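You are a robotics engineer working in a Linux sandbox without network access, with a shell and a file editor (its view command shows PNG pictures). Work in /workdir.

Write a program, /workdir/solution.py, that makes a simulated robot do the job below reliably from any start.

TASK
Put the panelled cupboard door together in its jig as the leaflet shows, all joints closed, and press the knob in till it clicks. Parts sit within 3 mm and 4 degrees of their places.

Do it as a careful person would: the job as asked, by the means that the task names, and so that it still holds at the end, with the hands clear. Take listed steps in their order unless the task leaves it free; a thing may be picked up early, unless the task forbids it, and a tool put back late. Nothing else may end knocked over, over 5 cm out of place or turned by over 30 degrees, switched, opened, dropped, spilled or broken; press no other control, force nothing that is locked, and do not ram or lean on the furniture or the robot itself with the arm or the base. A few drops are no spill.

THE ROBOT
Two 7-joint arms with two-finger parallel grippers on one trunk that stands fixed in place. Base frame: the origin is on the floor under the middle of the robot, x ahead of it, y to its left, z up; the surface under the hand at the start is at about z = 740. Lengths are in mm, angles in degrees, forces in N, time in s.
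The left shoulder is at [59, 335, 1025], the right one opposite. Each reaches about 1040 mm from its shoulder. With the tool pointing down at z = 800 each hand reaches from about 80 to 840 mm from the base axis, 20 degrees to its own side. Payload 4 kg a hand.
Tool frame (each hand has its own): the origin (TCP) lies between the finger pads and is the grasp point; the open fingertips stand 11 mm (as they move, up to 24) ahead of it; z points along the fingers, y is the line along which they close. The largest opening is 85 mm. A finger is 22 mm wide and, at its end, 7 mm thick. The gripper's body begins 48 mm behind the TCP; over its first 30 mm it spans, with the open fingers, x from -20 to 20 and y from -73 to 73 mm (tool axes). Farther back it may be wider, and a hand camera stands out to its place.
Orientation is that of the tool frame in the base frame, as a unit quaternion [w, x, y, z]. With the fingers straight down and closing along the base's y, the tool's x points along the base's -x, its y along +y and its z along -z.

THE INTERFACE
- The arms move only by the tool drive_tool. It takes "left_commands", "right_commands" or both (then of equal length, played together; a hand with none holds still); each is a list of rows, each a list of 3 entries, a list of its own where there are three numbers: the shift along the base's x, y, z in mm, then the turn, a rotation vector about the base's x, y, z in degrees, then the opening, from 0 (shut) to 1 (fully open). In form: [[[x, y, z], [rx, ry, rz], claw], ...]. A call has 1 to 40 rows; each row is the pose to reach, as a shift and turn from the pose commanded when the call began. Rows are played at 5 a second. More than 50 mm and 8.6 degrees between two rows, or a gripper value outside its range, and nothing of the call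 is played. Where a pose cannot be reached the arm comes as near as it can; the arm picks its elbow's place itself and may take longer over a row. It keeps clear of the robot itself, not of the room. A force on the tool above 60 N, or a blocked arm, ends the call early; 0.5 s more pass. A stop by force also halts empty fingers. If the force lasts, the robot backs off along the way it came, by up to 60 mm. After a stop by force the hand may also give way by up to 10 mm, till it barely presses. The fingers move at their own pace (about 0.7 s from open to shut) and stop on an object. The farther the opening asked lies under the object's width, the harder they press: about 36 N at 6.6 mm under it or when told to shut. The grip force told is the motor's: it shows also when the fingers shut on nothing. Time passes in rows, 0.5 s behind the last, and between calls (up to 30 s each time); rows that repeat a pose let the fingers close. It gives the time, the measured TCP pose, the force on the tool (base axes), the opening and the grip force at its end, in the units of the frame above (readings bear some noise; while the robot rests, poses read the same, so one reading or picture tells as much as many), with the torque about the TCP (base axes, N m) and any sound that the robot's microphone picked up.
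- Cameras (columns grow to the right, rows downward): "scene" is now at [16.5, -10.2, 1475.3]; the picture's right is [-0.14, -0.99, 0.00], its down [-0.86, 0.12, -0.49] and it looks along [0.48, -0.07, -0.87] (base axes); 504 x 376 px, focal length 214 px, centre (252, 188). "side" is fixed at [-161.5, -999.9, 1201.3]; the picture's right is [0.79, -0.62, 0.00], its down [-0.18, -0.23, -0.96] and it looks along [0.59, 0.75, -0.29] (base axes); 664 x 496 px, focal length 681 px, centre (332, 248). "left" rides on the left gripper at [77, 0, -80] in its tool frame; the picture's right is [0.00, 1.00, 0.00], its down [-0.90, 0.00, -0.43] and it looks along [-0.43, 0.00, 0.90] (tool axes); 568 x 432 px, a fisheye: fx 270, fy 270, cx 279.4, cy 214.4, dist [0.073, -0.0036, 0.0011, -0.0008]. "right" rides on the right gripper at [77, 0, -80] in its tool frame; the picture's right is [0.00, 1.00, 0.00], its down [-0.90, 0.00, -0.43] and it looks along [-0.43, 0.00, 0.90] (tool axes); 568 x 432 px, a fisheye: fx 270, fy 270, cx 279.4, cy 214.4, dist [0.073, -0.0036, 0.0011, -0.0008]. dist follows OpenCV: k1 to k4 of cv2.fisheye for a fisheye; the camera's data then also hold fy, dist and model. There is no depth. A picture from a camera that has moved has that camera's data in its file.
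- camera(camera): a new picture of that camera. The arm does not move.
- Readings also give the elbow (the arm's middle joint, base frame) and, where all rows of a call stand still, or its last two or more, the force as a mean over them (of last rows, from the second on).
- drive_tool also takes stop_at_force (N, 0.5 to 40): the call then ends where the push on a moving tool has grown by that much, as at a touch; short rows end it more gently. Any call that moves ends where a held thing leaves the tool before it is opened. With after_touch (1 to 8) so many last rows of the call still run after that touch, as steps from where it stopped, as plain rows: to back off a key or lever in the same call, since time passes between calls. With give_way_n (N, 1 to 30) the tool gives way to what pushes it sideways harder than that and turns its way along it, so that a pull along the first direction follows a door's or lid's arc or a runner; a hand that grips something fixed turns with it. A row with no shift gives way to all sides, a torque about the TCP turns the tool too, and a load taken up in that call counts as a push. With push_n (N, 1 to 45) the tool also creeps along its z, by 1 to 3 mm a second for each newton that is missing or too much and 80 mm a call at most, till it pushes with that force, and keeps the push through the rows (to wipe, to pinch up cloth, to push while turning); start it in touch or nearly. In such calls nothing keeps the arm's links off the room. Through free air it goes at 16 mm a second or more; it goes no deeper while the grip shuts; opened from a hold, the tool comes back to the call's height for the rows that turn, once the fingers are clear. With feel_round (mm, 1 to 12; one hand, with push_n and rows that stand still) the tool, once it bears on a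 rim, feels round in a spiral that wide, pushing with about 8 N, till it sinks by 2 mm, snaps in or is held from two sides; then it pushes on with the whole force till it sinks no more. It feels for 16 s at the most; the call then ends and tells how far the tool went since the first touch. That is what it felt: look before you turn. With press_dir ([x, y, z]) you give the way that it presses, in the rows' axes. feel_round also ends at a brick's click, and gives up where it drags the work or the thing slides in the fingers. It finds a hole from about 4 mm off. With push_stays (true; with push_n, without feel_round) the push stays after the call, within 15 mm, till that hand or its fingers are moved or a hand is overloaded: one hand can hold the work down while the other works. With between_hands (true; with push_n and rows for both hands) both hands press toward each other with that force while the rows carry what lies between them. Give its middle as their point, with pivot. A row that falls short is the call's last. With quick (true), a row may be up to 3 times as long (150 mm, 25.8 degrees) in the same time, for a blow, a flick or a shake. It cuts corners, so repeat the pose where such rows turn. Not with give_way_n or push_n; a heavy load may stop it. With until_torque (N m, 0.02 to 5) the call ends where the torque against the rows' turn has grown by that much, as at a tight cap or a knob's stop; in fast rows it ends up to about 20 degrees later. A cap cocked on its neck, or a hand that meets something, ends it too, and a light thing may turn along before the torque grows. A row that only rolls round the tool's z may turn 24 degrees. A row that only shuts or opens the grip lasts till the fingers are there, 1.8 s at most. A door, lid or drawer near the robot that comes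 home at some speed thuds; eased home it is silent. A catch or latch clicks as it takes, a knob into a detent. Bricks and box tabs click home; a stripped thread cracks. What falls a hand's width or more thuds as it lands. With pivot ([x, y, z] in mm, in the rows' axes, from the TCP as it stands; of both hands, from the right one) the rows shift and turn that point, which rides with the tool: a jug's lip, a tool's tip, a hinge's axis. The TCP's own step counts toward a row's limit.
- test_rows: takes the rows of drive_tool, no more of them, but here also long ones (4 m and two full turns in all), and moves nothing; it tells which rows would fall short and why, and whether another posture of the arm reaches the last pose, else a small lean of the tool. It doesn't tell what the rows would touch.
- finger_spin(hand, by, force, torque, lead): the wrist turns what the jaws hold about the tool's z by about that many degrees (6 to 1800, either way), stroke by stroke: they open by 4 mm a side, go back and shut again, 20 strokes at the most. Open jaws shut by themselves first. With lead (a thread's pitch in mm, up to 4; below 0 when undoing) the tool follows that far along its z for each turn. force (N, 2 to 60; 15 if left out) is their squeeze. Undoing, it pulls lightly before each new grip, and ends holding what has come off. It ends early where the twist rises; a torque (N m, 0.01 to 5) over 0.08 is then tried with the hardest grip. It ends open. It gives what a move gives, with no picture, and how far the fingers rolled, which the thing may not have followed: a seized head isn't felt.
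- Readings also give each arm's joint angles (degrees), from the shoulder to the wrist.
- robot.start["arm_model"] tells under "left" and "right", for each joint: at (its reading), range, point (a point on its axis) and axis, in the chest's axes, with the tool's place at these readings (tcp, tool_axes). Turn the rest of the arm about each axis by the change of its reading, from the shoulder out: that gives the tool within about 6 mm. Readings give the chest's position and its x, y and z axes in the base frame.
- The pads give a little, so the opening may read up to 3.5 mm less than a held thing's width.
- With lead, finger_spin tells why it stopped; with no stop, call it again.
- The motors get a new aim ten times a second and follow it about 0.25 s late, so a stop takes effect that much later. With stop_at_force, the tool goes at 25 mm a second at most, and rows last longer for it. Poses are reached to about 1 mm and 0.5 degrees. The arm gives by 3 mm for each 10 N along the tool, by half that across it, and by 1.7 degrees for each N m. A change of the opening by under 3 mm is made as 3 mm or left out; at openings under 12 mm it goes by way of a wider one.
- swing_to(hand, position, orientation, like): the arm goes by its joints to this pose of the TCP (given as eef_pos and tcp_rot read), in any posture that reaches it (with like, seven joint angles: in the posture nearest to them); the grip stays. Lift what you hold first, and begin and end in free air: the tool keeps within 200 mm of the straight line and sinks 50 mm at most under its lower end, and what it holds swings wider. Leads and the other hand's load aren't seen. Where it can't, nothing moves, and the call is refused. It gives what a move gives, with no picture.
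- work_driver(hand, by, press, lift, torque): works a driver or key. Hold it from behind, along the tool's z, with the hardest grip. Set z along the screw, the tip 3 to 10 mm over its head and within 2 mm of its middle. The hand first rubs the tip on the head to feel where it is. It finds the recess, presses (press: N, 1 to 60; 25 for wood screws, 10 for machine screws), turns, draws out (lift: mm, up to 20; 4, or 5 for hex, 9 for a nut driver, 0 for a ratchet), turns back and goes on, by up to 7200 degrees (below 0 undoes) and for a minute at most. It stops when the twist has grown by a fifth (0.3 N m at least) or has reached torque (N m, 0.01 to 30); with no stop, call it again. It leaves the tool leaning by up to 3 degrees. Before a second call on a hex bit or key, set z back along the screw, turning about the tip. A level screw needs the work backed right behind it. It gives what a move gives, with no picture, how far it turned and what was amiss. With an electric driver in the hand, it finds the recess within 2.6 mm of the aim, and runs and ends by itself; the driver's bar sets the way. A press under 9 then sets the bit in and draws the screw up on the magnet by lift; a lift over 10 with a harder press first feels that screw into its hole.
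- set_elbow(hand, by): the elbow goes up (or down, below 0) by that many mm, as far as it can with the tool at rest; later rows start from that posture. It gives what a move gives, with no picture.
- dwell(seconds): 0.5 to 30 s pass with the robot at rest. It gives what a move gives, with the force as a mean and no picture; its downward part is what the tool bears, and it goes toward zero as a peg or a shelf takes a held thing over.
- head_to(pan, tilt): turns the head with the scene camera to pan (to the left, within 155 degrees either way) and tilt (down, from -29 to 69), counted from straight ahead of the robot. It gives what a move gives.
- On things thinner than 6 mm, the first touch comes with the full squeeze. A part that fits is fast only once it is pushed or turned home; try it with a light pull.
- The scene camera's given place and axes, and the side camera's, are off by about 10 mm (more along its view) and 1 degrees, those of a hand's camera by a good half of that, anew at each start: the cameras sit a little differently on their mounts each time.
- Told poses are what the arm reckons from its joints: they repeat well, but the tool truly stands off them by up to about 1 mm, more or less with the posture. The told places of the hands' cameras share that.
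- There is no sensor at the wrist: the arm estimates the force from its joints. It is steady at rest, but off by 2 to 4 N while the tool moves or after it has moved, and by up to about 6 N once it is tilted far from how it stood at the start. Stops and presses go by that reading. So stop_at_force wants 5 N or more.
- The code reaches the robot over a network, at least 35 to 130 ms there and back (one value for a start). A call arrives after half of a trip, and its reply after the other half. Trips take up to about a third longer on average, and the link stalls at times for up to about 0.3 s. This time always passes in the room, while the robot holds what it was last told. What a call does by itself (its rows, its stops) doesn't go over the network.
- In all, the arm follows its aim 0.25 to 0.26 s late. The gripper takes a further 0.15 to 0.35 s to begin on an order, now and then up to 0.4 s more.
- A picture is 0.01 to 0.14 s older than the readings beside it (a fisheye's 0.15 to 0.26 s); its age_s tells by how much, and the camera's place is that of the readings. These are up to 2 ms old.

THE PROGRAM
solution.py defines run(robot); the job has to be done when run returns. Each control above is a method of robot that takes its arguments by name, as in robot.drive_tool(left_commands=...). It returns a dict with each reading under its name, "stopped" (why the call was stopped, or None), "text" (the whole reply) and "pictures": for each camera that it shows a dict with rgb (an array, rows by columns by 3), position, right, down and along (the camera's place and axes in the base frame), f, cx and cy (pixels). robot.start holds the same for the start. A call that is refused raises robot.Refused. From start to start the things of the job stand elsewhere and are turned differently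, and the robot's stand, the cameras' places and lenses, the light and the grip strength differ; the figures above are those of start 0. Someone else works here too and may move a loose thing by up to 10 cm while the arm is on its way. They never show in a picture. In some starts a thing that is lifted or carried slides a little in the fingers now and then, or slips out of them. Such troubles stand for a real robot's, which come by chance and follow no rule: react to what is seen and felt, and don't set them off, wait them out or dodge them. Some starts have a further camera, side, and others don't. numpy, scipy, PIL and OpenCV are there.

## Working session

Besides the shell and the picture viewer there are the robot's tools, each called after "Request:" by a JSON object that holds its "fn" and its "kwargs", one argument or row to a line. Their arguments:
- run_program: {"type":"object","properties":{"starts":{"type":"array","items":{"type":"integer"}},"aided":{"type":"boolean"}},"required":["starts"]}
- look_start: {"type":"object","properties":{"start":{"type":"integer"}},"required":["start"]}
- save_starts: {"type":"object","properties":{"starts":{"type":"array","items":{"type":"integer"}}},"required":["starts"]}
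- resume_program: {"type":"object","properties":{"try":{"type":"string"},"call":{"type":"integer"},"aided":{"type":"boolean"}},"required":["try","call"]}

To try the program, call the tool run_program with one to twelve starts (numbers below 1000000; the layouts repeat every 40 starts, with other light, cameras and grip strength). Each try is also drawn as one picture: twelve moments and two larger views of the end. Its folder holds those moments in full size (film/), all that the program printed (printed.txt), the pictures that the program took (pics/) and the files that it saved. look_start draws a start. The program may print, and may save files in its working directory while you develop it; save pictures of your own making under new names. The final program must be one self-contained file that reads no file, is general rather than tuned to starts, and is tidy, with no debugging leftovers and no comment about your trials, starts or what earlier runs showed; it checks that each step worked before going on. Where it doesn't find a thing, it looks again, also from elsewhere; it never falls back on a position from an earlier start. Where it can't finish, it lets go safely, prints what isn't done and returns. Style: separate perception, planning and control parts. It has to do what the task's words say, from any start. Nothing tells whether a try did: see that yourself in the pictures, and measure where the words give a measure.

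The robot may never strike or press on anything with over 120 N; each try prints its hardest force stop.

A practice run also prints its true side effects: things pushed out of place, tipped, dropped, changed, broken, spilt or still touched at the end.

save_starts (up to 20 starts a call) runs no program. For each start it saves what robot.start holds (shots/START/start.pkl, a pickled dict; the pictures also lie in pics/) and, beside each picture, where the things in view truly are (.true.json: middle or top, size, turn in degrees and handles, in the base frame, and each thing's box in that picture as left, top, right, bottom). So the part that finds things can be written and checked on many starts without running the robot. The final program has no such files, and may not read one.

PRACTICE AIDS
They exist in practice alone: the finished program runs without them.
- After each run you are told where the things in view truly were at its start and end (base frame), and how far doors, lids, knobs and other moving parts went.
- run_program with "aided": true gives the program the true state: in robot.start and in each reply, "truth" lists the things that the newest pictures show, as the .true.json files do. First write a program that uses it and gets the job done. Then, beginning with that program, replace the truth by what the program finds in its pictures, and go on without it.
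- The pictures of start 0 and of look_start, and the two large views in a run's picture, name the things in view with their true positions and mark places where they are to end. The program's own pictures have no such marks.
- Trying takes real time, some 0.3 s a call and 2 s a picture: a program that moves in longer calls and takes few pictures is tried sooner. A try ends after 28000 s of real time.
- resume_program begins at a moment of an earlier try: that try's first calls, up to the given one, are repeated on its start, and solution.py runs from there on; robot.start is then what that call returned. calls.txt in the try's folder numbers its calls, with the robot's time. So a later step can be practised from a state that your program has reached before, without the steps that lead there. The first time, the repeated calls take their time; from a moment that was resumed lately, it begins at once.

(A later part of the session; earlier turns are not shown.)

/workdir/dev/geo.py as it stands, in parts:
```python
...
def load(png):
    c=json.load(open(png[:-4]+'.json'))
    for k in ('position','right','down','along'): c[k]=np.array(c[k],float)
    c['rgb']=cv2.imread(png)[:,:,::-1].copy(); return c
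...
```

```bash
cd /workdir && cat src/p5_job.py
```

```text
# =============================================================================
# The job
# =============================================================================

FAMILIES = ("stile", "rail", "panel", "knob")


class Scout:
    """Looks round with the hand cameras and keeps the scene true to the bench."""

    def __init__(self, rig, scene, pilot):
        self.rig, self.scene, self.pilot = rig, scene, pilot

    def tour(self, poses_of):
        views = []
        for hand in sorted(self.rig.hands.values(), key=lambda hand: -distance(hand.T, home(hand.side))[0]):
            if hand.free:
                self.pilot.park(hand.other)
                hand.open(FULL_GAP)
                views += [hand.look() for T in poses_of(hand.side) if self.pilot.try_travel(hand, T)]
        return views

    def get_bearings(self):
        """Find the jig, calibrate the cameras on it, then find all the rest."""
        scene, lenses = self.scene, [hand.lens for hand in self.rig.hands.values()]
        scene.clutter = [obstacle("unseen", shift(Z * BENCH), (200, 1200), span(900), (0, 150))]
        views = []
        for move in (0 * X, 70 * X, -70 * X):
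            views += self.tour(lambda side: [shift(move) @ T for T in survey_poses(side)])
            for lens in lenses:
                balance(lens, [view for view in views if view.lens is lens])
            jig = find_jig(views)
            if jig:
                scene.clutter = [obstacle("unseen", jig.T, (-400, 400), span(900), (0, 50)),
                                 obstacle("unseen", jig.T, (-60, 400), (-400, -180), (0, 135))]
                close = self.tour(lambda side: calibration_poses(side, jig))
                if calibrate(close + nearest_views(views, jig, [], 4), jig, lenses) > 0.7:
                    scene.jig = jig
                    find_furniture(views + close, scene)
                    return self.take_stock(views + close)
        raise Trouble("the jig was not found")

    def lacking(self, family):
        """How many parts of a family are neither in the door nor known on the bench."""
        known = self.scene.loose + list(self.scene.door.values())
        return sum(slot.kind.endswith(family) for slot in SLOTS.values()) - sum(b.kind.endswith(family) for b in known)

    def take_stock(self, views=None):
        """Find every loose part, with more and more views while any is lacking."""
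        scene = self.scene
        views = views or self.tour(survey_poses)
        scene.loose = [part for part in scene.loose if self.still_there(views, part)]
        self.find_parts(views)
        for x, y, azimuth in ((130, -290, -50), (120, 0, 0), (60, 330, 30), (-170, -300, -30), (-150, 0, 0), (-150, 380, 30)):
            if any(self.lacking(family) for family in FAMILIES):
                for turned_by in (-45, 45):
                    views += self.pilot.view_of(apply(scene.jig.T, (x, y, 10)), bearing(azimuth + turned_by, 62), 270)
                self.find_parts(views)
        self.identify(views)

    def still_there(self, views, part):
        twin = part.at(part.T)
        match = locate(views, twin, self.scene.things(part), looseness(part), reach=0)
        return match > SURE and distance(twin.T, part.T)[0] < 4

    def find_parts(self, views):
        scene = self.scene
        for panel in racked_panels(scene.rack) if scene.rack else []:
            taken = any(np.linalg.norm(body.position - panel.position) < 30 for body in scene.loose)
            if self.lacking("panel") and not taken and locate(views, panel, scene.things(), RACKED) > 0.5:
                scene.loose.append(panel)
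        tall = [body for body in scene.things() if body.kind == "panel" or body in scene.door.values()]
        level = Slice(views, BENCH + 16, tall)
        wood = level.oak * unexplained(scene, 3)
        for family in ("stile", "rail"):
            if self.lacking(family):
                scene.loose += find_bars(views, wood, family, self.lacking(family), scene.things())
        scene.clutter = find_clutter(level, scene)
        for place in knob_places(level, unexplained(scene, 3))[:3]:
            if self.lacking("knob"):
                close = [view for azimuth in (-50, 50) for view in self.pilot.view_of(place, bearing(azimuth, 58), 165)]
                knob = likeliest(close or views, knob_guesses(place), scene.things())
                scene.loose += [knob] if knob else []
        scene.clutter = find_clutter(level, scene)

    def identify(self, views):
        """Look at the edges of unknown stiles and rails till their grooves tell what they are."""
        scene = self.scene
        bars = [body for body in scene.loose if body.kind in ("stile", "rail")]
        signs = {bar: {side: groove_sign(views, bar, side, scene.things()) for side in (1, -1)} for bar in bars}
        edges = sorted(itertools.product(bars, (1, -1)), key=lambda edge: self.awkwardness(*edge))
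        for bar, side in edges + edges:
            self.name_bars(views, signs)
            normal = side * bar.T[:3, 1]
            if bar.kind in ("stile", "rail") and not signs[bar][side] and normal[2] > -0.5:
                points = edge_face(bar, side, (-5, 0, 5))[::3].reshape(-1, 3) + 0.5 * normal
                near = self.pilot.view_of(points, normal + 0.7 * Z, 185, cone=48)
                if near:
                    views = near + views
                    locate(views, bar, scene.things(), looseness(bar), reach=0)
                    signs[bar][side] = groove_sign(views, bar, side, scene.things())
        self.name_bars(views, signs)

    @staticmethod
    def awkwardness(bar, side):
        normal = side * bar.T[:3, 1]
        return np.linalg.norm((bar.position + 200 * normal - (350, 0, 0))[:2]) - 400 * normal[2]

    def name_bars(self, views, signs):
        """Give each bar whose edges are known well enough its kind, with its y toward its groove."""
        scene = self.scene
        for bar, sign in list(signs.items()) * 2:
            if bar.kind == "rail" and (sum(sign.values()) == 2 or not self.lacking("end rail")):
                kind = "middle rail"
            elif bar.kind == "rail" and sign[1] != sign[-1] and (-1 in sign.values() or not self.lacking("middle rail")):
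                kind = "end rail"
            elif bar.kind == "stile" and sign[1] != sign[-1]:
                kind = "plain stile"
            else:
                continue
            T = bar.T @ turn(Z, 180 * (sign[1] < sign[-1]))
            if bar.kind == "stile":
                ways = [(hole_sign(views, bar.at(T @ way), scene.things(bar)), T @ way) for way in HALF_TURNS[::2]]
                seen, drilled = max(ways, key=lambda way: way[0])
                if self.lacking("drilled stile") and (seen > 0 or not self.lacking("plain stile")):
                    kind, T = "drilled stile", drilled
                elif not self.lacking("plain stile"):
                    continue
            bar.kind, bar.shape, bar.T = kind, SHAPES[kind], T

    def check_place(self, part, views):
        """See that a loose part lies where it is thought to, and mend its pose."""
        before, racked = part.T, looseness(part) is RACKED
        match = locate(views, part, self.scene.things(), looseness(part), reach=0 if racked else 16)
        found = match > (0.25 if racked else SURE) and distance(before, part.T)[0] < 8
        if racked or not found:
            part.T = before
        if not found:
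            raise Trouble(f"the {part.kind} is not where it should be")

    def measure_load(self, hand, views, roughly=True):
        """Fit the held part, and the door with it, to the views; the part may have slid between the pads."""
        part = hand.load
        spread = (4, 0.6, 4, 0.4, 3, 0.4) if roughly else (0.7, 0.5, 0.7, 0.3, 0.5, 0.3)
        if part.kind == "knob":
            spread = np.add(spread, (0, 0, 0, 2, 5 if roughly else 2, 2))
        free, others = Free(part, spread, hand.T), door_play(self.scene)
        if roughly:
            search(views, free, self.scene.things(), 24, np.array([1, part.kind == "knob"] * 3)[[0, 1, 2, 3, 4, 5]] * 0 + ((1,) * 6 if part.kind == "knob" else (1, 0.1, 1, 0.1, 1, 0.1)))
        fit(views, [free] + others, self.scene.things())
        if free.match < 0.3:
            part.T = hand.T @ hand.held
            raise Trouble(f"the {part.kind} cannot be made out in the hand")
        hand.held = inv(hand.T) @ part.T


class Porter:
    """Takes parts up, passes them from hand to hand and lays them down."""

    def __init__(self, rig, scene, pilot, scout):
        self.rig, self.scene, self.pilot, self.scout = rig, scene, pilot, scout

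    def reach_for(self, part, options):
        """Bring a hand over the part for the first of these picks that it gets to, and give that pick."""
        for pick in options:
            hand, tool = self.rig.hands[pick.side], pick.tool(part)
            above = shift(pick.lift(part)) @ tool
            hand.open(pick.opening)
            try:
                self.pilot.travel(hand, within_reach(hand.side, (shift(30 * Z) @ above)[None], REACH - 2)[0], [above, tool])
                return pick
            except Trouble:
                if pick is options[-1]:
                    raise

    def take(self, part, options):
        """Grip a part by one of these picks and lift it; gives the pick."""
        pick = self.reach_for(part, options)
        hand = self.rig.hands[pick.side]
        self.scout.check_place(part, [hand.look()])
        tool, lift = pick.tool(part), pick.lift(part)
        hand.go(shift(lift) @ tool)
        if hand.feel(tool, 10) and distance(hand.T, tool)[0] > 3:
            hand.go(shift(lift) @ tool)
            raise Trouble(f"the fingers met something at the {part.kind}")
        if not hand.shut(pick.grip.width):
            hand.open(pick.opening)
            hand.go(shift(lift) @ tool)
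            raise Trouble(f"the fingers did not shut on the {part.kind}")
        part.T = part.T @ pick.stance
        hand.carry(part, pick.grip)
        hand.go_by(lift)
        return pick

    @staticmethod
    def let_go(hand):
        hand.open(release_gap(hand.grip))
        hand.back_off()

    def lay_down(self, hand, goal):
        part = hand.load
        self.pilot.travel(hand, hand.tool_for(shift(30 * Z) @ goal), [hand.tool_for(goal)])
        self.scout.measure_load(hand, [hand.look()])
        hand.go(hand.tool_for(shift(15 * Z) @ goal))
        hand.feel(hand.tool_for(shift(-Z) @ goal), 6)
        self.let_go(hand)
        part.T = goal
        self.scout.check_place(part, [hand.look()])

    def free_hands(self):
        """Lay down whatever the hands hold, and open them."""
        for hand in self.rig.hands.values():
            if hand.load:
                holding = [Pick(hand.side, Grip(inv(hand.held), hand.grip.width, 0), np.eye(4), 0, 0)]
                ways = shifts_for(hand.load, holding, self.scene, lambda moved: 0.0)
                if ways:
                    self.lay_down(hand, ways[0][2])
            if not hand.load and not hand.free:
                hand.open(max(hand.gap + 10, 30))

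    def hand_over(self, giver, plan):
        taker, part = giver.other, plan.part
        self.pilot.travel(giver, giver.tool_for(plan.meeting))
        self.scout.measure_load(giver, [giver.look()])
        taker.open(plan.grip.width + 22)
        tool = part.T @ plan.grip.T
        self.pilot.travel(taker, tool @ shift(-Z * RETREAT), [tool])
        self.scout.measure_load(giver, [giver.look(), taker.look()])
        tool = part.T @ plan.grip.T
        taker.go(tool @ shift(-Z * 40))
        if taker.feel(tool, 10) or not taker.shut(plan.grip.width):
            taker.open(plan.grip.width + 22)
            taker.go(tool @ shift(-Z * RETREAT))
            raise Trouble(f"the {part.kind} could not be passed over")
        taker.carry(part, plan.grip)
        giver.open(giver.grip.width + 22)
        giver.back_off()
        return taker


class Fitter:
    """Puts the part that a hand holds into its slot."""

    NUDGES = ((0, 0), (0, 0), (1, 0), (-1, 0), (0, 1), (0, -1), (0, 0))

    def __init__(self, hand, plan, scene, pilot, scout):
        self.hand, self.helper, self.slot, self.plan = hand, hand.other, plan.slot, plan
        self.scene, self.pilot, self.scout = scene, pilot, scout

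    def aim(self, short, nudge=(0, 0)):
        """The tool pose that holds the part so far short of its seat, and a little to one side."""
        goal = seat(self.slot, self.scene.jig, self.scene.door) @ self.plan.symmetry
        aside = np.insert(np.array(nudge, float), np.abs(self.slot.way).argmax(), 0)
        return self.hand.tool_for(shift(aside - self.slot.way * short) @ goal)

    def short_of_seat(self):
        return (self.aim(0)[:3, 3] - self.hand.T[:3, 3]) @ self.slot.way

    def joint(self):
        """Points about the place where the part enters its joint."""
        slot = self.slot
        points = apply(shift(-slot.way * slot.travel) @ self.scene.jig.T @ slot.T, SHAPES[slot.kind].skin)
        front = points[points @ slot.way > (points @ slot.way).max() - 1]
        return front[::len(front) // 12 + 1] - 2 * slot.way - 11 * X * (slot.kind != "knob")

    def watch(self):
        """A view of the joint from the side, by the other hand."""
        azimuth, elevation = (75, 12) if self.slot.kind == "knob" else (55, 28)
        ahead = [self.hand.gripper(T) for T in (self.aim(0), self.aim(0) @ shift(-Z * RETREAT))]
        return self.pilot.view_of(self.joint(), bearing(azimuth * self.helper.side, elevation),
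                                  230 if self.slot.kind.endswith("stile") else 165, [self.helper], 35, ahead)

    def bring(self):
        """Hold the part just before its joint."""
        travel = self.slot.travel
        self.pilot.travel(self.hand, self.aim(travel + 24), [self.aim(travel), self.aim(0)])
        self.scout.measure_load(self.hand, [self.hand.look()] + self.watch())
        self.line_up()

    def line_up(self, roughly=False):
        """Correct the part's place before its joint by what both cameras show."""
        for _ in range(3):
            self.hand.go(self.aim(self.slot.travel + HOVER))
            self.scout.measure_load(self.hand, [self.hand.look(), self.helper.look()], roughly)
            length, angle = distance(self.hand.aim, self.aim(self.slot.travel + HOVER))
            if length < 1.5 and angle < 0.7:
                return
            roughly = False

    def slide_in(self):
        """Lower the part by feel; where it lands on a rim, lift it, look again and try a little to the side."""
        hand, travel = self.hand, self.slot.travel
        for nudge in self.NUDGES:
            hand.go(self.aim(travel + 3, nudge))
            hand.feel(self.aim(-6, nudge), 8)
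            if self.short_of_seat() < travel - 8:
                hand.feel(self.aim(-9, nudge), 18)
            if self.short_of_seat() < 1.5:
                return
            hand.go(self.aim(travel + HOVER, nudge))
            self.line_up(roughly=True)
        raise Trouble(f"the {self.slot.name} does not go in")

    def brace(self):
        """Hold the top stile with the other hand."""
        helper, stile = self.helper, self.scene.door["top stile"]
        _, tool = brace_for(stile, helper.side, [self.aim(0), self.aim(20)], Boxes(self.scene.obstacles(stile)))
        if tool is None:
            raise Trouble("the door cannot be held")
        helper.open(THICKNESS + 14)
        self.pilot.travel(helper, tool @ shift(-Z * RETREAT), [tool])
        if helper.feel(tool, 10) or not helper.shut(THICKNESS):
            helper.open(THICKNESS + 14)
            helper.go(tool @ shift(-Z * RETREAT))
            raise Trouble("the top stile could not be gripped")

    def press_in(self):
        hand, travel = self.hand, self.slot.travel
        self.brace()
        self.line_up()
        hand.go(self.aim(travel + 3))
        for force in (8, 15, 25, 35):
            hand.feel(self.aim(-12), force)
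            self.short_of_seat()
        hand.open(release_gap(hand.grip))
        self.helper.open(THICKNESS + 14)
        self.helper.back_off()

    def confirm(self):
        """See that the part sits in its place, and count it to the door."""
        scene, part = self.scene, self.plan.part
        views, others = [self.hand.look(), self.helper.look()], door_play(scene)
        part.T = goal = scene.jig.T @ self.slot.T
        free = Free(part, (0.8, 0.8, 1.5, 0.4, 0.5, 0.5))
        search(views, free, scene.things(), 10)
        fit(views, [free] + others, scene.things())
        length, angle = distance(part.T, goal)
        if free.match < 0.4 or length > 2.5 or angle > 3:
            raise Trouble(f"the {self.slot.name} does not sit in its place")
        scene.loose.remove(part)
        scene.door[self.slot.name] = part


class Joiner:
    """Puts the door together, stage by stage."""

    ATTEMPTS = 2
    EASY = 5.0

    def __init__(self, robot):
        self.rig, self.scene = Rig(robot), Scene()
        self.pilot = Pilot(self.rig, self.scene)
        self.scout = Scout(self.rig, self.scene, self.pilot)
        self.porter = Porter(self.rig, self.scene, self.pilot, self.scout)
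        self.shifted = []

    def work(self):
        self.scout.get_bearings()
        for stage in STAGES:
            failures = 0
            while self.open_slots(stage):
                try:
                    self.advance(stage)
                except Trouble as trouble:
                    failures += 1
                    if failures >= self.ATTEMPTS:
                        raise
                    print(f"Looking again, since {trouble}.")
                    self.porter.free_hands()
                    self.scout.take_stock()

    def open_slots(self, names=tuple(SLOTS)):
        return [SLOTS[name] for name in names if name not in self.scene.door]

    def built_before(self, slot):
        """The parts, not yet there, that will stand in the jig when this slot's turn comes."""
        earlier = itertools.takewhile(lambda stage: slot.name not in stage, STAGES)
        return [Body(s.kind, self.scene.jig.T @ s.T) for stage in earlier for s in self.open_slots(stage)]

    def plans(self, part, slot, T=None):
        """Plans for a part and a slot; with T, as they would be if the part lay there."""
        fixed = Boxes(self.scene.obstacles(part) + self.built_before(slot))
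        return plans_for(part if T is None else part.at(T), slot, self.scene.jig.T @ slot.T, fixed)

    def advance(self, stage):
        """Do the next thing that this stage needs: seat a part, or first lay one somewhere handier."""
        scene, slots = self.scene, self.open_slots(stage)
        if stage is STAGES[1] and len(slots) == len(stage) and self.fetch_from_behind():
            return
        plans = {(part, slot): self.plans(part, slot) for slot in slots for part in scene.loose if part.kind == slot.kind}
        costs = {pair: min([plan.cost for plan in plans[pair]] + [2 * self.EASY]) for pair in plans}
        chosen = best_pairs(costs)
        if chosen and costs[chosen[0]] < self.EASY:
            return self.install(plans[chosen[0]])
        unknown = [(part, None) for part in scene.loose if part.kind in ("stile", "rail") and slots[0].kind.endswith(part.kind)]
        for part, slot in chosen + unknown:
            if self.shifted.count(part) < 3 and self.lay_elsewhere(part, [slot] if slot else []):
                return
        for pair in chosen:
            if plans[pair]:
                return self.install(plans[pair])
        raise Trouble(f"no {slots[0].kind} can be {'taken' if chosen else 'found'}")

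    def fetch_from_behind(self):
        """Move a part that the growing door would shut in; tells whether one was moved."""
        for part in self.scene.loose:
            slots = [slot for slot in self.open_slots() if slot.kind.endswith(part.kind)]
            if part.kind != "panel" and part not in self.shifted:
                door = self.built_before(SLOTS["right panel"] if part.kind.endswith("rail") else slots[0])
                options = picks(part, Boxes(self.scene.obstacles(part) + door))
                if (not options or options[0].cost > 3) and self.lay_elsewhere(part, slots):
                    return True
        return False

    def lay_elsewhere(self, part, slots):
        """Lay a part where it can be taken for one of the slots; tells whether a way was found."""
        def onward(T):
            return min([plan.cost for slot in slots for plan in self.plans(part, slot, T)[:1]], default=np.inf)

        slots = [slot for slot in slots if slot.kind == part.kind]
        options = picks(part, Boxes(self.scene.obstacles(part)))
        ways = shifts_for(part, options, self.scene, onward)[:4] if options and part.kind != "panel" else []
        if not ways:
            return False
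        self.shifted.append(part)
        pick = self.porter.take(part, [pick for _, pick, _ in ways])
        self.porter.lay_down(self.rig.hands[pick.side], next(goal for _, p, goal in ways if p is pick))
        self.scout.identify([])
        return True

    def install(self, plans):
        pick = self.porter.take(plans[0].part, [plan.pick for plan in plans[:4]])
        plan = next(plan for plan in plans if plan.pick is pick)
        hand = self.rig.hands[pick.side]
        if plan.meeting is not None:
            hand = self.porter.hand_over(hand, plan)
        fitter = Fitter(hand, plan, self.scene, self.pilot, self.scout)
        fitter.bring()
        if plan.slot.kind == "knob":
            fitter.press_in()
        else:
            fitter.slide_in()
        self.porter.let_go(hand)
        fitter.confirm()

    def leave(self):
        try:
            self.porter.free_hands()
        finally:
            for hand in self.rig.hands.values():
                self.pilot.park(hand)


def run(robot):
    joiner = Joiner(robot)
    try:
        joiner.work()
    except Trouble as trouble:
        print(f"Giving up, since {trouble}.")
    try:
        joiner.leave()
    except Trouble as trouble:
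        print(f"The hands could not be cleared, since {trouble}.")
    undone = [slot.name for slot in joiner.open_slots()]
    print("Not done: " + ", ".join(undone) + "." if undone else "The door is together and its knob is in.")
```

```bash
cd /workdir && cat dev/build.py dev/ed.py dev/tail.py dev/hooks.py dev/replay.py dev/mock.py dev/dbg.py dev/maps.py dev/dims.py; cat /tmp/c.py; ls runs shots | head -80
```

```text
import glob,sys
src=''.join(open(f).read() for f in sorted(glob.glob('/workdir/src/p[1-5]*.py')))
if 'final' not in sys.argv:
    extra=''.join(open(a).read() for a in sys.argv[1:])
    src+='\n_HOOKS = %r\n'%(open('/workdir/dev/hooks.py').read()+extra)+open('/workdir/dev/tail.py').read()
open('/workdir/solution.py','w').write(src)
compile(src,'solution.py','exec'); print(len(src.split('\n')),'lines')
def sub(f,a,b,n=1):
    f={'g':'p1_geometry','p':'p2_perception','n':'p3_planning','c':'p4_control','j':'p5_job'}[f]; f=f'/workdir/src/{f}.py'
    s=open(f).read(); assert s.count(a)>=1,(f,a); open(f,'w').write(s.replace(a,b) if n==0 else s.replace(a,b,n))


# ---------------- dev only ----------------
import pickle as _pk, time as _time, traceback as _tb, os as _os, functools as _ft
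np.set_printoptions(precision=2, suppress=True, linewidth=200)
_LOG = []
_N = [0]
def dlog(*a):
    _LOG.append('[%3d] ' % _N[0] + ' '.join(str(x) for x in a))
    if _os.environ.get('ECHO'): print(_LOG[-1])
class _Rec:
    def __init__(s, robot):
        s._r = robot; s.start = robot.start; s.Refused = robot.Refused; s.tape = []
    def __getattr__(s, name):
        def f(**kw):
            _N[0] += 1
            try: rep = getattr(s._r, name)(**kw)
            except s.Refused as e:
                s.tape.append((name, kw, ('refused', str(e)))); dlog('REFUSED', name, e); raise
            s.tape.append((name, kw, rep))
            if rep.get('stopped') and 'as was asked' not in rep['stopped']: dlog('  STOPPED:', rep['stopped'][:200])
            if name == 'test_rows' and 'short' in rep['text']: dlog('  oracle:', rep['text'][:170])
            snd = [l for l in rep.get('text', '').split('\n') if any(w in l for w in ('sound', 'hear', 'click', 'thud', 'microphone'))]
            if snd: dlog('  SOUND', snd)
            return rep
        return f
def _rv(T): return Rotation.from_matrix(T[:3, :3]).as_rotvec(degrees=True)
def _wrap(owner, name, after=None, before=None):
    g = owner if isinstance(owner, dict) else None
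    old = g[name] if g is not None else getattr(owner, name)
    @_ft.wraps(old)
    def new(*a, **k):
        st = before(*a, **k) if before else None
        r = old(*a, **k)
        if after: after(r, st, *a, **k)
        return r
    if g is not None: g[name] = new
    else: setattr(owner, name, new)
_G = globals()
exec(_HOOKS)
_run = run
def run(robot):
    rec = _Rec(robot); t0 = _time.process_time()
    try: _run(rec)
    except BaseException as e:
        if not isinstance(e, StopIteration): print(_tb.format_exc()[-1200:])
        dlog(_tb.format_exc())
        if _os.environ.get('ECHO'): raise
    finally:
        if not _os.environ.get('REPLAY'):
            dlog('cpu', round(_time.process_time() - t0), 'clock', [t[2]['clock'] for t in rec.tape if isinstance(t[2], dict) and 'clock' in t[2]][-1:], 'pics', sum(t[0] == 'camera' for t in rec.tape))
            open('log.txt', 'w').write('\n'.join(_LOG) + '\n')
            _pk.dump((rec.start, rec.tape), open('tape.pkl', 'wb'))
_FR=[None]
_wrap(_G,'fit',before=lambda v,f,*a,**k: _FR.__setitem__(0,f))
_wrap(_G,'calibrate',lambda r,s,v,j,l: dlog('calibrate %.2f'%r,len(v),j.position,_rv(j.T),[x.mount for x in l]))
_wrap(Scout,'take_stock',lambda r,s,me,*a: [dlog('  stock',b.kind,b.position,b.T[:3,0],b.T[:3,1]) for b in me.scene.loose]+[dlog('  clutter',[(b.position[:2].round().tolist(),b.shape.boxes[0,1].round().tolist()) for b in me.scene.clutter])])
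_wrap(_G,'groove_depth',lambda r,s,*a: dlog('  groove %.2f'%r))
_wrap(_G,'likeliest',lambda r,s,v,g,t: dlog('  likeliest',g[0][0].kind,r.position if r else None))
_wrap(Porter,'take',before=lambda me,p,o: dlog('TAKE',p.kind,p.position,o[0].side,'cost %.1f'%o[0].cost,'toolz',o[0].tool(p)[:3,2]),after=lambda r,s,me,p,o: dlog('  taken option',o.index(r),'gap',me.rig.hands[r.side].gap,me.rig.hands[r.side].joints.round()))
_wrap(Joiner,'install',before=lambda me,pl: dlog('INSTALL',pl[0].slot.name,'%.1f'%pl[0].cost))
_wrap(Porter,'lay_down',before=lambda me,h,g: dlog('LAY',h.load.kind,g[:3,3],g[:3,0]))
_wrap(Porter,'hand_over',before=lambda me,h,p: dlog('HANDOVER',p.meeting[:3,3],p.meeting[:3,0],p.pick.grip.T[:3,3],p.grip.T[:3,3]))
_wrap(Scout,'measure_load',before=lambda me,h,*a,**k: h.held.copy(),after=lambda r,s,me,h,v,*a,**k: dlog('  load',len(v),'moved(tool)',(h.held@inv(s))[:3,3],_rv(h.held@inv(s)),'match %.2f'%_FR[0][0].match,_FR[0][0].count,'err',_FR[0][0].error[:3],'cam',[np.abs(x.offset[:3]).max().round(1).item() for x in v],'rest',[round(f.match,2) for f in _FR[0][1:]]))
_wrap(Scout,'check_place',before=lambda me,p,v: p.T.copy(),after=lambda r,s,me,p,v: dlog('  place',*step_between(s,p.T),'match %.2f'%_FR[0][0].match,_FR[0][0].count))
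_wrap(Hand,'feel',before=lambda h,*a: h.T.copy(),after=lambda r,s,h,g,*a: dlog('  feel',h.name,a,r,'went',h.T[:3,3]-s[:3,3],'left',g[:3,3]-h.T[:3,3],'F',h.force))
_wrap(Fitter,'confirm',after=lambda r,s,me: dlog('CONFIRMED',me.slot.name,*step_between(me.scene.jig.T@me.slot.T,me.plan.part.T),'%.2f'%_FR[0][0].match,_FR[0][0].count))
_wrap(Fitter,'short_of_seat',after=lambda r,*a: dlog('  short %.2f'%r))
_wrap(Trouble,'__init__',before=lambda me,*a: dlog('TROUBLE',*a,'(last fit %.2f %d)'%(_FR[0][0].match,_FR[0][0].count) if _FR[0] else ''))
_wrap(Pilot,'try_travel',after=lambda r,s,me,h,g,*a: r or dlog('  no way',h.name,h.T[:3,3].round(),g[:3,3].round(),g[:3,2]))
_wrap(Pilot,'view_of',after=lambda r,s,me,p,t,*a,**k: dlog('  post',r and unit(r[0].T[:3,3]-np.atleast_2d(p).mean(0)),unit(t)))
def _sw(r,s,h,g,q):
    e=np.abs(h.joints-q).max()
    if e>15: dlog('  swing off',h.name,q.round(),h.joints.round())
_wrap(Hand,'swing',after=_sw)
"""replay(run_dir, upto) -> namespace, joiner : replays a tape through the run's own solution.py"""
import pickle, os, sys
class Stop(BaseException): pass
class Player:
    class Refused(Exception): pass
    def __init__(s, start, tape, upto): s.start, s.tape, s.upto, s.n = start, tape, upto, 0
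    def __getattr__(s, name):
        def f(**kw):
            if s.n >= s.upto or s.n >= len(s.tape): raise Stop()
            nm, k, rep = s.tape[s.n]; s.n += 1
            if nm != name: raise RuntimeError(f'tape diverged at {s.n}: {nm} vs {name}')
            if isinstance(rep, tuple): raise s.Refused(rep[1])
            return rep
        return f
def replay(run, upto=10**9, code=None, patch=None):
    os.environ['REPLAY'] = '1'
    G = {'__name__': 'sol'}
    exec(compile(open(code or f'/workdir/runs/{run}/solution.py').read(), 'sol', 'exec'), G)
    for line in open('/workdir/dev/dbg.py').read().split('\n')[:0]: pass
    exec('\n'.join(l for l in open('/workdir/dev/dbg.py').read().split('\n') if not l.startswith('for _f in')), G)
    if patch: exec(patch, G)
    start, tape = pickle.load(open(f'/workdir/runs/{run}/tape.pkl', 'rb'))
    rec = G['_Rec'](Player(start, tape, upto)); J = G['Joiner'](rec)
    G['J'] = J; G['TAPE'] = tape
    try: J.work()
    except Stop: pass
    except G['Trouble'] as e: print('trouble', e)
    return G
"""Kinematic dry run of planning and control on true layouts (no pictures)."""
import sys, os, pickle, time
os.environ['REPLAY']='1'; os.environ['OMP_NUM_THREADS']='1'; os.environ['OPENBLAS_NUM_THREADS']='1'
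exec(compile(open('/workdir/solution.py').read(),'sol','exec'))
exec('\n'.join(l for l in open('/workdir/dev/dbg.py').read().split('\n') if not l.startswith('for _f in')))
class Fake:
    class Refused(Exception): pass
    def __init__(s,n):
        s.start=pickle.load(open(f'/workdir/shots/{n}/start.pkl','rb')); s.r={k:v for k,v in s.start.items() if k!='pictures'}; s.r['clock']=0; s.width={}; s.swings=0
        s.T={h:qpose(s.start,h) for h in ('left','right')}; s.chain={}
    def reply(s,text=''):
        for h in s.T:
            x,y,z,w=Rotation.from_matrix(s.T[h][:3,:3]).as_quat(); s.r[h+'_eef_pos']=s.T[h][:3,3].tolist(); s.r[h+'_tcp_rot']=[w,x,y,z]
            s.r[h+'_elbow']=s.chain[h].forward(np.array([s.r[h+'_joint angles']]))[1][0]
        return dict(s.r,stopped=None,text=text)
    def follow(s,h,rows):
        q=np.array(s.r[h+'_joint angles']); T0=s.T[h]; T=T0
        for m,r,c in rows:
            T=pose(Rotation.from_rotvec(r,degrees=True).as_matrix()@T0[:3,:3],T0[:3,3]+m)
            if distance(T,T0)[0]<1e-6 and distance(T,T0)[1]<1e-6: continue
            cost,J=strains(1 if h=='left' else -1,T[None]); d=np.abs(J[0]-q).sum(1)+np.where(np.isfinite(cost[0]),0,1e5)
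            if d.min()>=1e5: return None,None
            q=J[0,d.argmin()]
        return T,q
    def drive_tool(s,**k):
        for h in s.T:
            rows=k.get(h+'_commands')
            if rows:
                assert 1<=len(rows)<=40
                T,q=s.follow(h,rows)
                if T is not None: s.T[h]=T; s.r[h+'_joint angles']=q
                s.r[h+'_finger_gap']=rows[-1][2]*85 if rows[-1][2]>0 else s.width[h]
                s.r['clock']+=0.6+0.2*len(rows)
        return s.reply('click')
    def test_rows(s,**k):
        h=list(k)[0].split('_')[0]
        return {'text':'ok' if s.follow(h,k[h+'_commands'])[0] is not None else 'rows fall short'}
    def swing_to(s,hand,position,orientation,like):
        w,x,y,z=orientation; s.T[hand]=pose(Rotation.from_quat([x,y,z,w]).as_matrix(),position); s.r[hand+'_joint angles']=like; s.r['clock']+=3.9; s.swings+=1
        return s.reply()
    def dwell(s,seconds): s.r['clock']+=1; return s.reply()
def dry(n,edit=None):
    _LOG.clear(); _N[0]=0
    F=Fake(n); rec=_Rec(F); J=Joiner(rec); tr=truth_scene(n)
    if edit: edit(tr)
    for h in J.rig.hands.values(): F.chain[h.name]=h.chain
    def bearings(me):
        for k in ('jig','rack','furniture','clutter','loose'): setattr(me.scene,k,getattr(tr,k))
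    Scout.get_bearings=bearings
    Scout.take_stock=lambda me,v=None:None
    Scout.check_place=Scout.measure_load=lambda *a,**k:None
    Hand.look=lambda h:type('V',(),{'T':h.T@CAMERA})
    def confirm(me):
        me.plan.part.T=me.scene.jig.T@me.slot.T; me.scene.loose.remove(me.plan.part); me.scene.door[me.slot.name]=me.plan.part
    Fitter.confirm=confirm
    if not hasattr(Hand,'_shut'): Hand._shut=Hand.shut
    def shut(h,w): F.width[h.name]=w; return h._shut(w)
    Hand.shut=shut
    exec(open('/workdir/dev/mock_extra.py').read(),globals(),{'F':F,'J':J}) if os.path.exists('/workdir/dev/mock_extra.py') else None
    t=time.process_time(); err=''
    try: J.work(); J.leave()
    except Trouble as e: err='FAIL '+str(e)
    L='\n'.join(_LOG); open(f'/tmp/mock_{n}.txt','w').write(L)
    print(n,'clock %d'%F.r['clock'],'swings',F.swings,'cpu %d'%(time.process_time()-t),'lays',[l.split('LAY ')[1].split(' [')[0] for l in _LOG if 'LAY' in l],'hand',L.count('HANDOVER'),'noway',L.count('no way'),'nopost',L.count('post []'),'costs',[l.split()[-1] for l in _LOG if 'INSTALL' in l],[l[6:70] for l in _LOG if 'TROUBLE' in l][:3],err,flush=True)
    return J
if __name__=='__main__':
    for n in eval(sys.argv[1]): dry(n)
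import pickle,time,glob,os
for _f in sorted(glob.glob('/workdir/src/p[1-4]*.py')): exec(open(_f).read())
np.set_printoptions(precision=2,suppress=True,linewidth=170)
def qpose(rep,h):
    q=rep[h+'_tcp_rot']; return pose(Rotation.from_quat([q[1],q[2],q[3],q[0]]).as_matrix(),rep[h+'_eef_pos'])
def mkview(pic,rep,h,lenses):
    hands=[Body('hand',qpose(rep,k),hand_shape(min(85,round(rep[k+'_finger_gap'])),k==h)) for k in ('left','right')]
    return View(pic,lenses[h],hands)
def overlay(view,bodies,scene,sc=3,crop=True,pad=25,gain=1.4,rot=True):
    im=np.clip(view.raw*view.lens.gains*gain,0,255).astype(np.uint8)
    im=cv2.resize(im,None,fx=sc,fy=sc,interpolation=cv2.INTER_CUBIC); allp=[]
    for b in bodies:
        e=Edges(view,view.colours(),b,scene,3)
        if not len(e.points): continue
        pl,st=e.peaks(); m=np.abs(pl).min(1); allp.append(e.pixels)
        for p,mm in zip(e.pixels,m):
            cv2.circle(im,tuple(np.round(((p+0.5)*sc-0.5)*16).astype(int)),14,(0,255,0) if mm<0.9 else (255,0,255),-1,cv2.LINE_AA,4)
    if crop and allp:
        p=np.concatenate(allp); lo=np.maximum((p.min(0)-pad)*sc,0).astype(int); hi=((p.max(0)+pad)*sc).astype(int)
        im=im[lo[1]:hi[1],lo[0]:hi[0]]
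    return im[::-1,::-1] if rot else im
def sheet(f,ims,W=1600):
    rows=[];cur=[]
    for i in ims:
        if i.ndim==2: i=np.repeat((np.clip(i,0,1)*255).astype(np.uint8)[...,None],3,2)
        i=np.clip(i,0,255).astype(np.uint8)[:,:W]
        if sum(c.shape[1]+2 for c in cur)+i.shape[1]>W and cur: rows.append(cur);cur=[]
        cur.append(i)
    rows.append(cur); out=[]
    for r in rows:
        h=max(i.shape[0] for i in r); a=np.concatenate([np.pad(i,((0,h+2-i.shape[0]),(0,2),(0,0))) for i in r],1); out.append(a)
    w=max(a.shape[1] for a in out)
    cv2.imwrite(f,np.concatenate([np.pad(a,((0,0),(0,w-a.shape[1]),(0,0))) for a in out],0)[:,:,::-1])
def load_survey(s):
    start,out=pickle.load(open(f'/workdir/runs/008_start{s}/views.pkl','rb'))
    L={'left':Lens(),'right':Lens()}
    V=[(tag,h,mkview(pic,rep,h,L)) for tag,h,rep,pic,_ in out]
    return start,L,V
import json
def truth(s):
    T={}
    for f in glob.glob(f'/workdir/shots/{s}/pics/*.true.json'):
        for t in json.load(open(f))['things']: T[(t['name'],tuple(t['centre']))]=t
    return list(T.values())
def truth_scene(s):
    T=truth(s); sc=Scene()
    pan=sorted([t['centre'] for t in T if 'panel' in t['name']])
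    jx=round((pan[0][0]-13)/50)*50+18
    if len(pan)==1 and False: pass
    jy=pan[0][1]+275
    sc.jig=Body('jig',shift((jx,jy,740))); sc.rack=Body('rack',shift((jx+30,jy-275,740)))
    sc.furniture=[Body('shelf',shift((jx+210.6,jy+30,740)))]
    sc.clutter=[obstacle('clutter',shift((jx-45,jy-457,740)),span(180),span(85),(0,45)),obstacle('clutter',shift((jx-170,jy+120,740)),span(20),span(20),(0,22))]
    for x in (-5,65): sc.loose.append(Body('panel',frame(-Y,-X,(jx+x,jy-275,808.5))))
    for t in T:
        n=t['name']
        if 'stile' in n: sc.loose.append(Body('plain stile' if 'plain' in n else 'drilled stile',shift(t['centre'])@turn(Z,t['yaw'])))
        elif 'rail' in n: sc.loose.append(Body('middle rail' if 'double' in n else 'end rail',shift(t['centre'])@turn(Z,t['yaw']-90)))
        elif 'knob' in n:
            R=turn(Z,t['yaw']+30)@turn(Y,90-t['tilt']); sc.loose.append(Body('knob',shift(t['centre'])@R@shift((-10.5,0,0))))
    return sc
exec(open('/workdir/dev/dbg.py').read())
import sys
def draw(sc,label='',s=0.55,extra=()):
    H,W=int(680*s),int(1150*s); im=np.full((H,W,3),235,np.uint8)
    def px(p): return np.column_stack([(520-p[:,1])*s,(980-p[:,0])*s]).astype(np.int32)
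    for b in sc.clutter+sc.things()+list(extra):
        col={'clutter':(230,200,60),'shelf':(190,190,190),'jig':(120,120,120),'rack':(200,170,120),'knob':(200,0,0),'hand':(0,0,255)}.get(b.kind,(170,110,50))
        for lo,hi in b.shape.boxes:
            c=apply(b.T,list(itertools.product(*zip(lo,hi)))); h=cv2.convexHull(px(c))
            cv2.fillPoly(im,[h],col); cv2.polylines(im,[h],True,(0,0,0),1)
    cv2.putText(im,label,(5,H-8),0,0.7,(0,0,200),2); return im
if __name__=='__main__':
    sheet('/tmp/o.png',[draw(truth_scene(n),str(n)) for n in eval(sys.argv[1])],W=1950)
exec(open('/workdir/dev/dbg.py').read())
import json
from scipy.spatial import cKDTree
def loadview(png,L,gap=85):
    c=json.load(open(png[:-4]+'.json')); c['rgb']=cv2.imread(png)[:,:,::-1].copy()
    h='left' if 'left' in png.split('/')[-1] else 'right'
    told=frame(c['right'],c['along'],c['position'])
    v=View(c,L[h],[Body('hand',told@inv(CAMERA),hand_shape(gap,True))]); v.name=png
    return v
def fit_dims(groups,builders,P,spread,windows=(2.5,1.5,1.0),fixed_mount=False):
    """groups: list of (views,frees,scene,lenses). builders: kind->f(P). P dict of params; spread dict of free params"""
    names=list(spread); P0=dict(P)
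    for window in windows:
        shapes={k:f(P) for k,f in builders.items()}; D={}
        for k,f in builders.items():
            d=[]
            for n in names:
                s2=f({**P,n:P[n]+1e-3})
                if len(s2.points)==len(shapes[k].points) and np.abs(s2.points-shapes[k].points).max()<0.01: d.append((s2.points-shapes[k].points)/1e-3)
                else:
                    i=cKDTree(s2.points).query(shapes[k].points)[1]; dd=(s2.points[i]-shapes[k].points)/1e-3; dd[np.abs(dd).max(1)>5]=0; d.append(dd)
            D[k]=(np.array(d),cKDTree(shapes[k].points))
        blocks=[]
        for views,frees,scene,lenses in groups:
            for b in scene:
                if b.kind in shapes: b.shape=shapes[b.kind]
            blocks+= [('f',f) for f in frees]+[('v',v) for v in views]+[('l',l) for l in lenses]
        idx={id(o):i for i,(t,o) in enumerate(blocks)}; N=len(blocks)*6+len(names)
        spreads=np.concatenate([o.spread if t=='f' else ARM_SPREAD if t=='v' else MOUNT_SPREAD for t,o in blocks]+[[spread[n] for n in names]])
        values=np.concatenate([o.value if t=='f' else o.offset if t=='v' else o.mount for t,o in blocks]+[[P[n]-P0[n] for n in names]])
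        import scipy.sparse as sp
        S=[];PL=[];ST=[];W=[];OW=[]
        for views,frees,scene,lenses in groups:
            for view in views:
                col=view.colours()
                for free in frees:
                    for body in free.bodies:
                        e=Edges(view,col,body,scene,np.ceil(2*window+1))
                        if not len(e.points): continue
                        s=np.zeros((len(e.points),N)); i=idx[id(free)]*6; s[:,i:i+6]=e.by_body(free); i=idx[id(view)]*6; s[:,i:i+6]=e.by_camera()
                        if view.lens in lenses: i=idx[id(view.lens)]*6; s[:,i:i+6]=e.by_camera()
                        if body.kind in D and names:
                            d,tree=D[body.kind]; k=tree.query(apply(inv(body.T),e.points))[1]
                            g=e.gradient@e.rotation@body.T[:3,:3]
                            s[:,N-len(names):]=np.einsum('pni,ni->np',d[:,k],g)
                        pl,st=e.peaks(); S.append(sp.csr_matrix(s));PL.append(pl);ST.append(st);W.append(e.weight*np.where(e.outline,1,0.5));OW.append(np.full(len(pl),idx[id(free)]))
        S=sp.vstack(S).tocsr();PL,ST,W,OW=map(np.concatenate,(PL,ST,W,OW))
        change=np.zeros(N);rows=np.arange(S.shape[0])
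        for width in window*np.array([1.0,0.8,0.6,0.5,0.4]):
            misses=PL-(S@change)[:,None]; ch=(ST/(1+(misses/width)**2)**2).argmax(1); miss=misses[rows,ch]
            trust=W*np.minimum(ST[rows,ch],1)/(1+(miss/width)**2)**2/0.36
            K=(S.T@sp.diags(trust)@S).toarray()+np.diag(spreads**-2.)
            change+=np.linalg.solve(K,S.T@(trust*miss)-(values+change)/spreads**2)
        values=values+change; err=np.sqrt(np.diag(np.linalg.inv(K)))
        for i,(t,o) in enumerate(blocks):
            val=values[6*i:6*i+6]
            if t=='f': o.set(val); m=OW==i; o.match=(W*(np.abs(miss)<0.9))[m].sum()/(W[m].sum()+1e-9); o.count=m.sum()
            elif t=='v': o.offset=val
            else: o.mount=val
        for j,n in enumerate(names): P[n]=P0[n]+values[len(blocks)*6+j]
    shapes={k:f(P) for k,f in builders.items()}
    for views,frees,scene,lenses in groups:
        for b in scene:
            if b.kind in shapes: b.shape=shapes[b.kind]
    print({n:(round(P[n],2),round(err[len(blocks)*6+j],2)) for j,n in enumerate(names)})
def jigb(P):
    solids=[block(span(P['px']),span(P['py']),(0,P['pl']),0.0,'steel')]; zs=(P['pl'],P['top']); c=P['ch']
    for end in (-1,1):
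        solids.append(block(span(P['sw']),sorted((P['s0']*end,P['s1']*end)),zs,c))
        solids+=[block(sorted((P['x0']*side,P['x1']*side)),sorted((P['y0']*end,P['y1']*end)),zs,c) for side in (-1,1)]
    return Shape(solids)
def capped(xs,ys,zs,c,cv):
    pts=[(x,y,z) for x in xs for y in ys for z in (zs[0],zs[1]-cv)]+[(x,y,zs[1]) for x in (xs[0]+c,xs[1]-c) for y in (ys[0]+c,ys[1]-c)]
    return Solid(pts)
def jigc(P):
    solids=[block(span(P['px']),span(P['py']),(0,P['pl']),0.0,'steel')]; zs=(P['pl'],P['top']); c=P['ch']; cv=P['cv']
    for end in (-1,1):
        solids.append(capped(span(P['sw']),sorted((P['s0']*end,P['s1']*end)),zs,c,cv))
        solids+=[capped(sorted((P['x0']*side,P['x1']*side)),sorted((P['y0']*end,P['y1']*end)),zs,c,cv) for side in (-1,1)]
    return Shape(solids)
exec(open('/workdir/dev/mock.py').read().split("if __name__")[0])
import io,contextlib
for n in eval(sys.argv[1]):
    with contextlib.redirect_stdout(io.StringIO()): J=dry(n)
    sc=J.scene; st=[s for s in STAGES if J.open_slots(s)]
    if not st: print(n,'ok'); continue
    slot=J.open_slots(st[0])[0]
    for p in sc.loose:
        if p.kind==slot.kind:
            o=picks(p,Boxes(sc.obstacles(p)))
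            others=[b for b in sc.obstacles(p) if b is not sc.bench]
            sp=free_spots(p,sc.jig,Boxes(others))
            print(n,slot.name,p.position.round(),p.T[:3,0].round(2),'jig',sc.jig.position[:2],'picks',len(o),[round(x.cost,1) for x in o[:3]],'spots',len(sp),'lay',[round(best_laying(p,o[:30],s,Boxes(sc.obstacles(p)))[0],1) for w,s in sp[:6]])
runs:
002_start1
004_start0
005_start0
006_start0
007_start0
008_start0
008_start1
008_start10
008_start13
008_start27
008_start33
009_start0
010_start0
011_start0
011_start2
011_start3
011_start5
012_start0
012_start12
012_start13
012_start40
013_start12
014_start12
015_start12

shots:
0
1
10
11
12
13
14
15
16
17
18
19
2
20
21
22
23
24
25
26
27
28
29
3
30
31
32
33
34
35
36
37
38
39
4
5
6
7
8
9
```

View /workdir/start0/pics/000_scene.png

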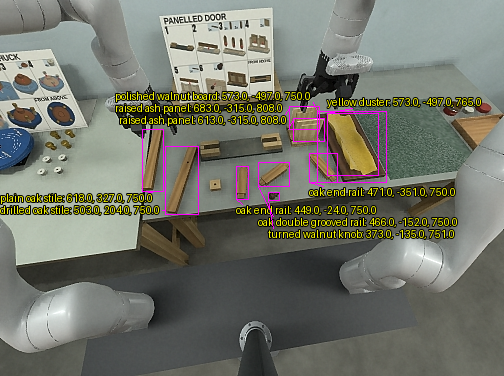

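View /workdir/start0/pics/000_side.png

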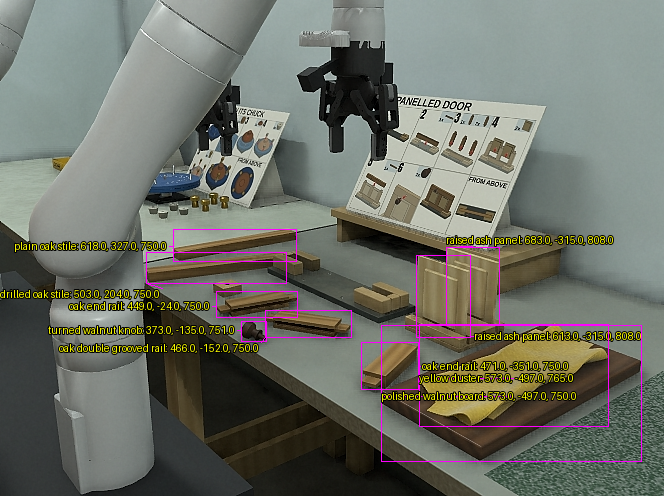

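```bash
cd /workdir && python dev/build.py && python dev/maps.py "range(0,15)" && cp /tmp/o.png /tmp/m0.png && python dev/maps.py "range(15,30)" && cp /tmp/o.png /tmp/m1.png && python dev/maps.py "range(30,40)" && cp /tmp/o.png /tmp/m2.png; cat shots/0/pics/000_scene.true.json | python -c "
import json,sys
d=json.load(sys.stdin)
for t in d['things']: print(t)
print([k for k in d if k!='things'])"
```

```text
2312 lines
{'name': 'plain oak stile', 'centre': [618.0, 327.0, 750.0], 'size': [300.0, 36.0, 20.0], 'yaw': -4.0, 'tilt': 0, 'foot_top_z': [740.0, 760.0], 'box': [142, 129, 163, 191]}
{'name': 'drilled oak stile', 'centre': [503.0, 204.0, 750.0], 'size': [300.0, 36.0, 20.0], 'yaw': -16.0, 'tilt': 0, 'foot_top_z': [740.0, 760.0], 'box': [165, 146, 198, 214]}
{'name': 'oak end rail', 'centre': [449.0, -24.0, 750.0], 'size': [36.0, 146.0, 20.0], 'yaw': -102.0, 'tilt': 0, 'foot_top_z': [740.0, 760.0], 'box': [236, 166, 248, 199]}
{'name': 'oak end rail', 'centre': [471.0, -351.0, 750.0], 'size': [36.0, 146.0, 20.0], 'yaw': 112.0, 'tilt': 0, 'foot_top_z': [740.0, 760.0], 'box': [309, 153, 337, 182]}
{'name': 'oak double grooved rail', 'centre': [466.0, -152.0, 750.0], 'size': [36.0, 146.0, 20.0], 'yaw': -149.0, 'tilt': 0, 'foot_top_z': [740.0, 760.0], 'box': [258, 162, 289, 186]}
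{'name': 'raised ash panel', 'centre': [613.0, -315.0, 808.0], 'size': [106.0, 121.0, 14.0], 'yaw': -90.0, 'tilt': 90, 'foot_top_z': [748.0, 869.0], 'box': [293, 118, 324, 141]}
{'name': 'raised ash panel', 'centre': [683.0, -315.0, 808.0], 'size': [106.0, 121.0, 14.0], 'yaw': -90.0, 'tilt': 90, 'foot_top_z': [748.0, 869.0], 'box': [289, 106, 319, 129]}
{'name': 'turned walnut knob', 'centre': [373.0, -135.0, 751.0], 'size': [29.0, 29.0, 42.0], 'yaw': -102.0, 'tilt': 76, 'foot_top_z': [730.0, 773.0], 'box': [268, 192, 279, 200]}
{'name': 'yellow duster', 'centre': [573.0, -497.0, 765.0], 'corners': [[433.0, -444.0, 772.0], [414.0, -549.0, 761.0], [712.0, -551.0, 763.0], [735.0, -450.0, 764.0]], 'top_z': 780.0, 'own_corners': [[450.0, -554.0, 761.0], [402.0, -488.0, 761.0], [698.0, -437.0, 774.0], [745.0, -509.0, 761.0]], 'lies_open': 0.37, 'box': [327, 113, 378, 175]}
{'name': 'polished walnut board', 'centre': [573.0, -497.0, 750.0], 'size': [170.0, 360.0, 20.0], 'yaw': -90.0, 'tilt': 0, 'foot_top_z': [740.0, 760.0], 'box': [317, 111, 386, 182]}
['time_s']
```

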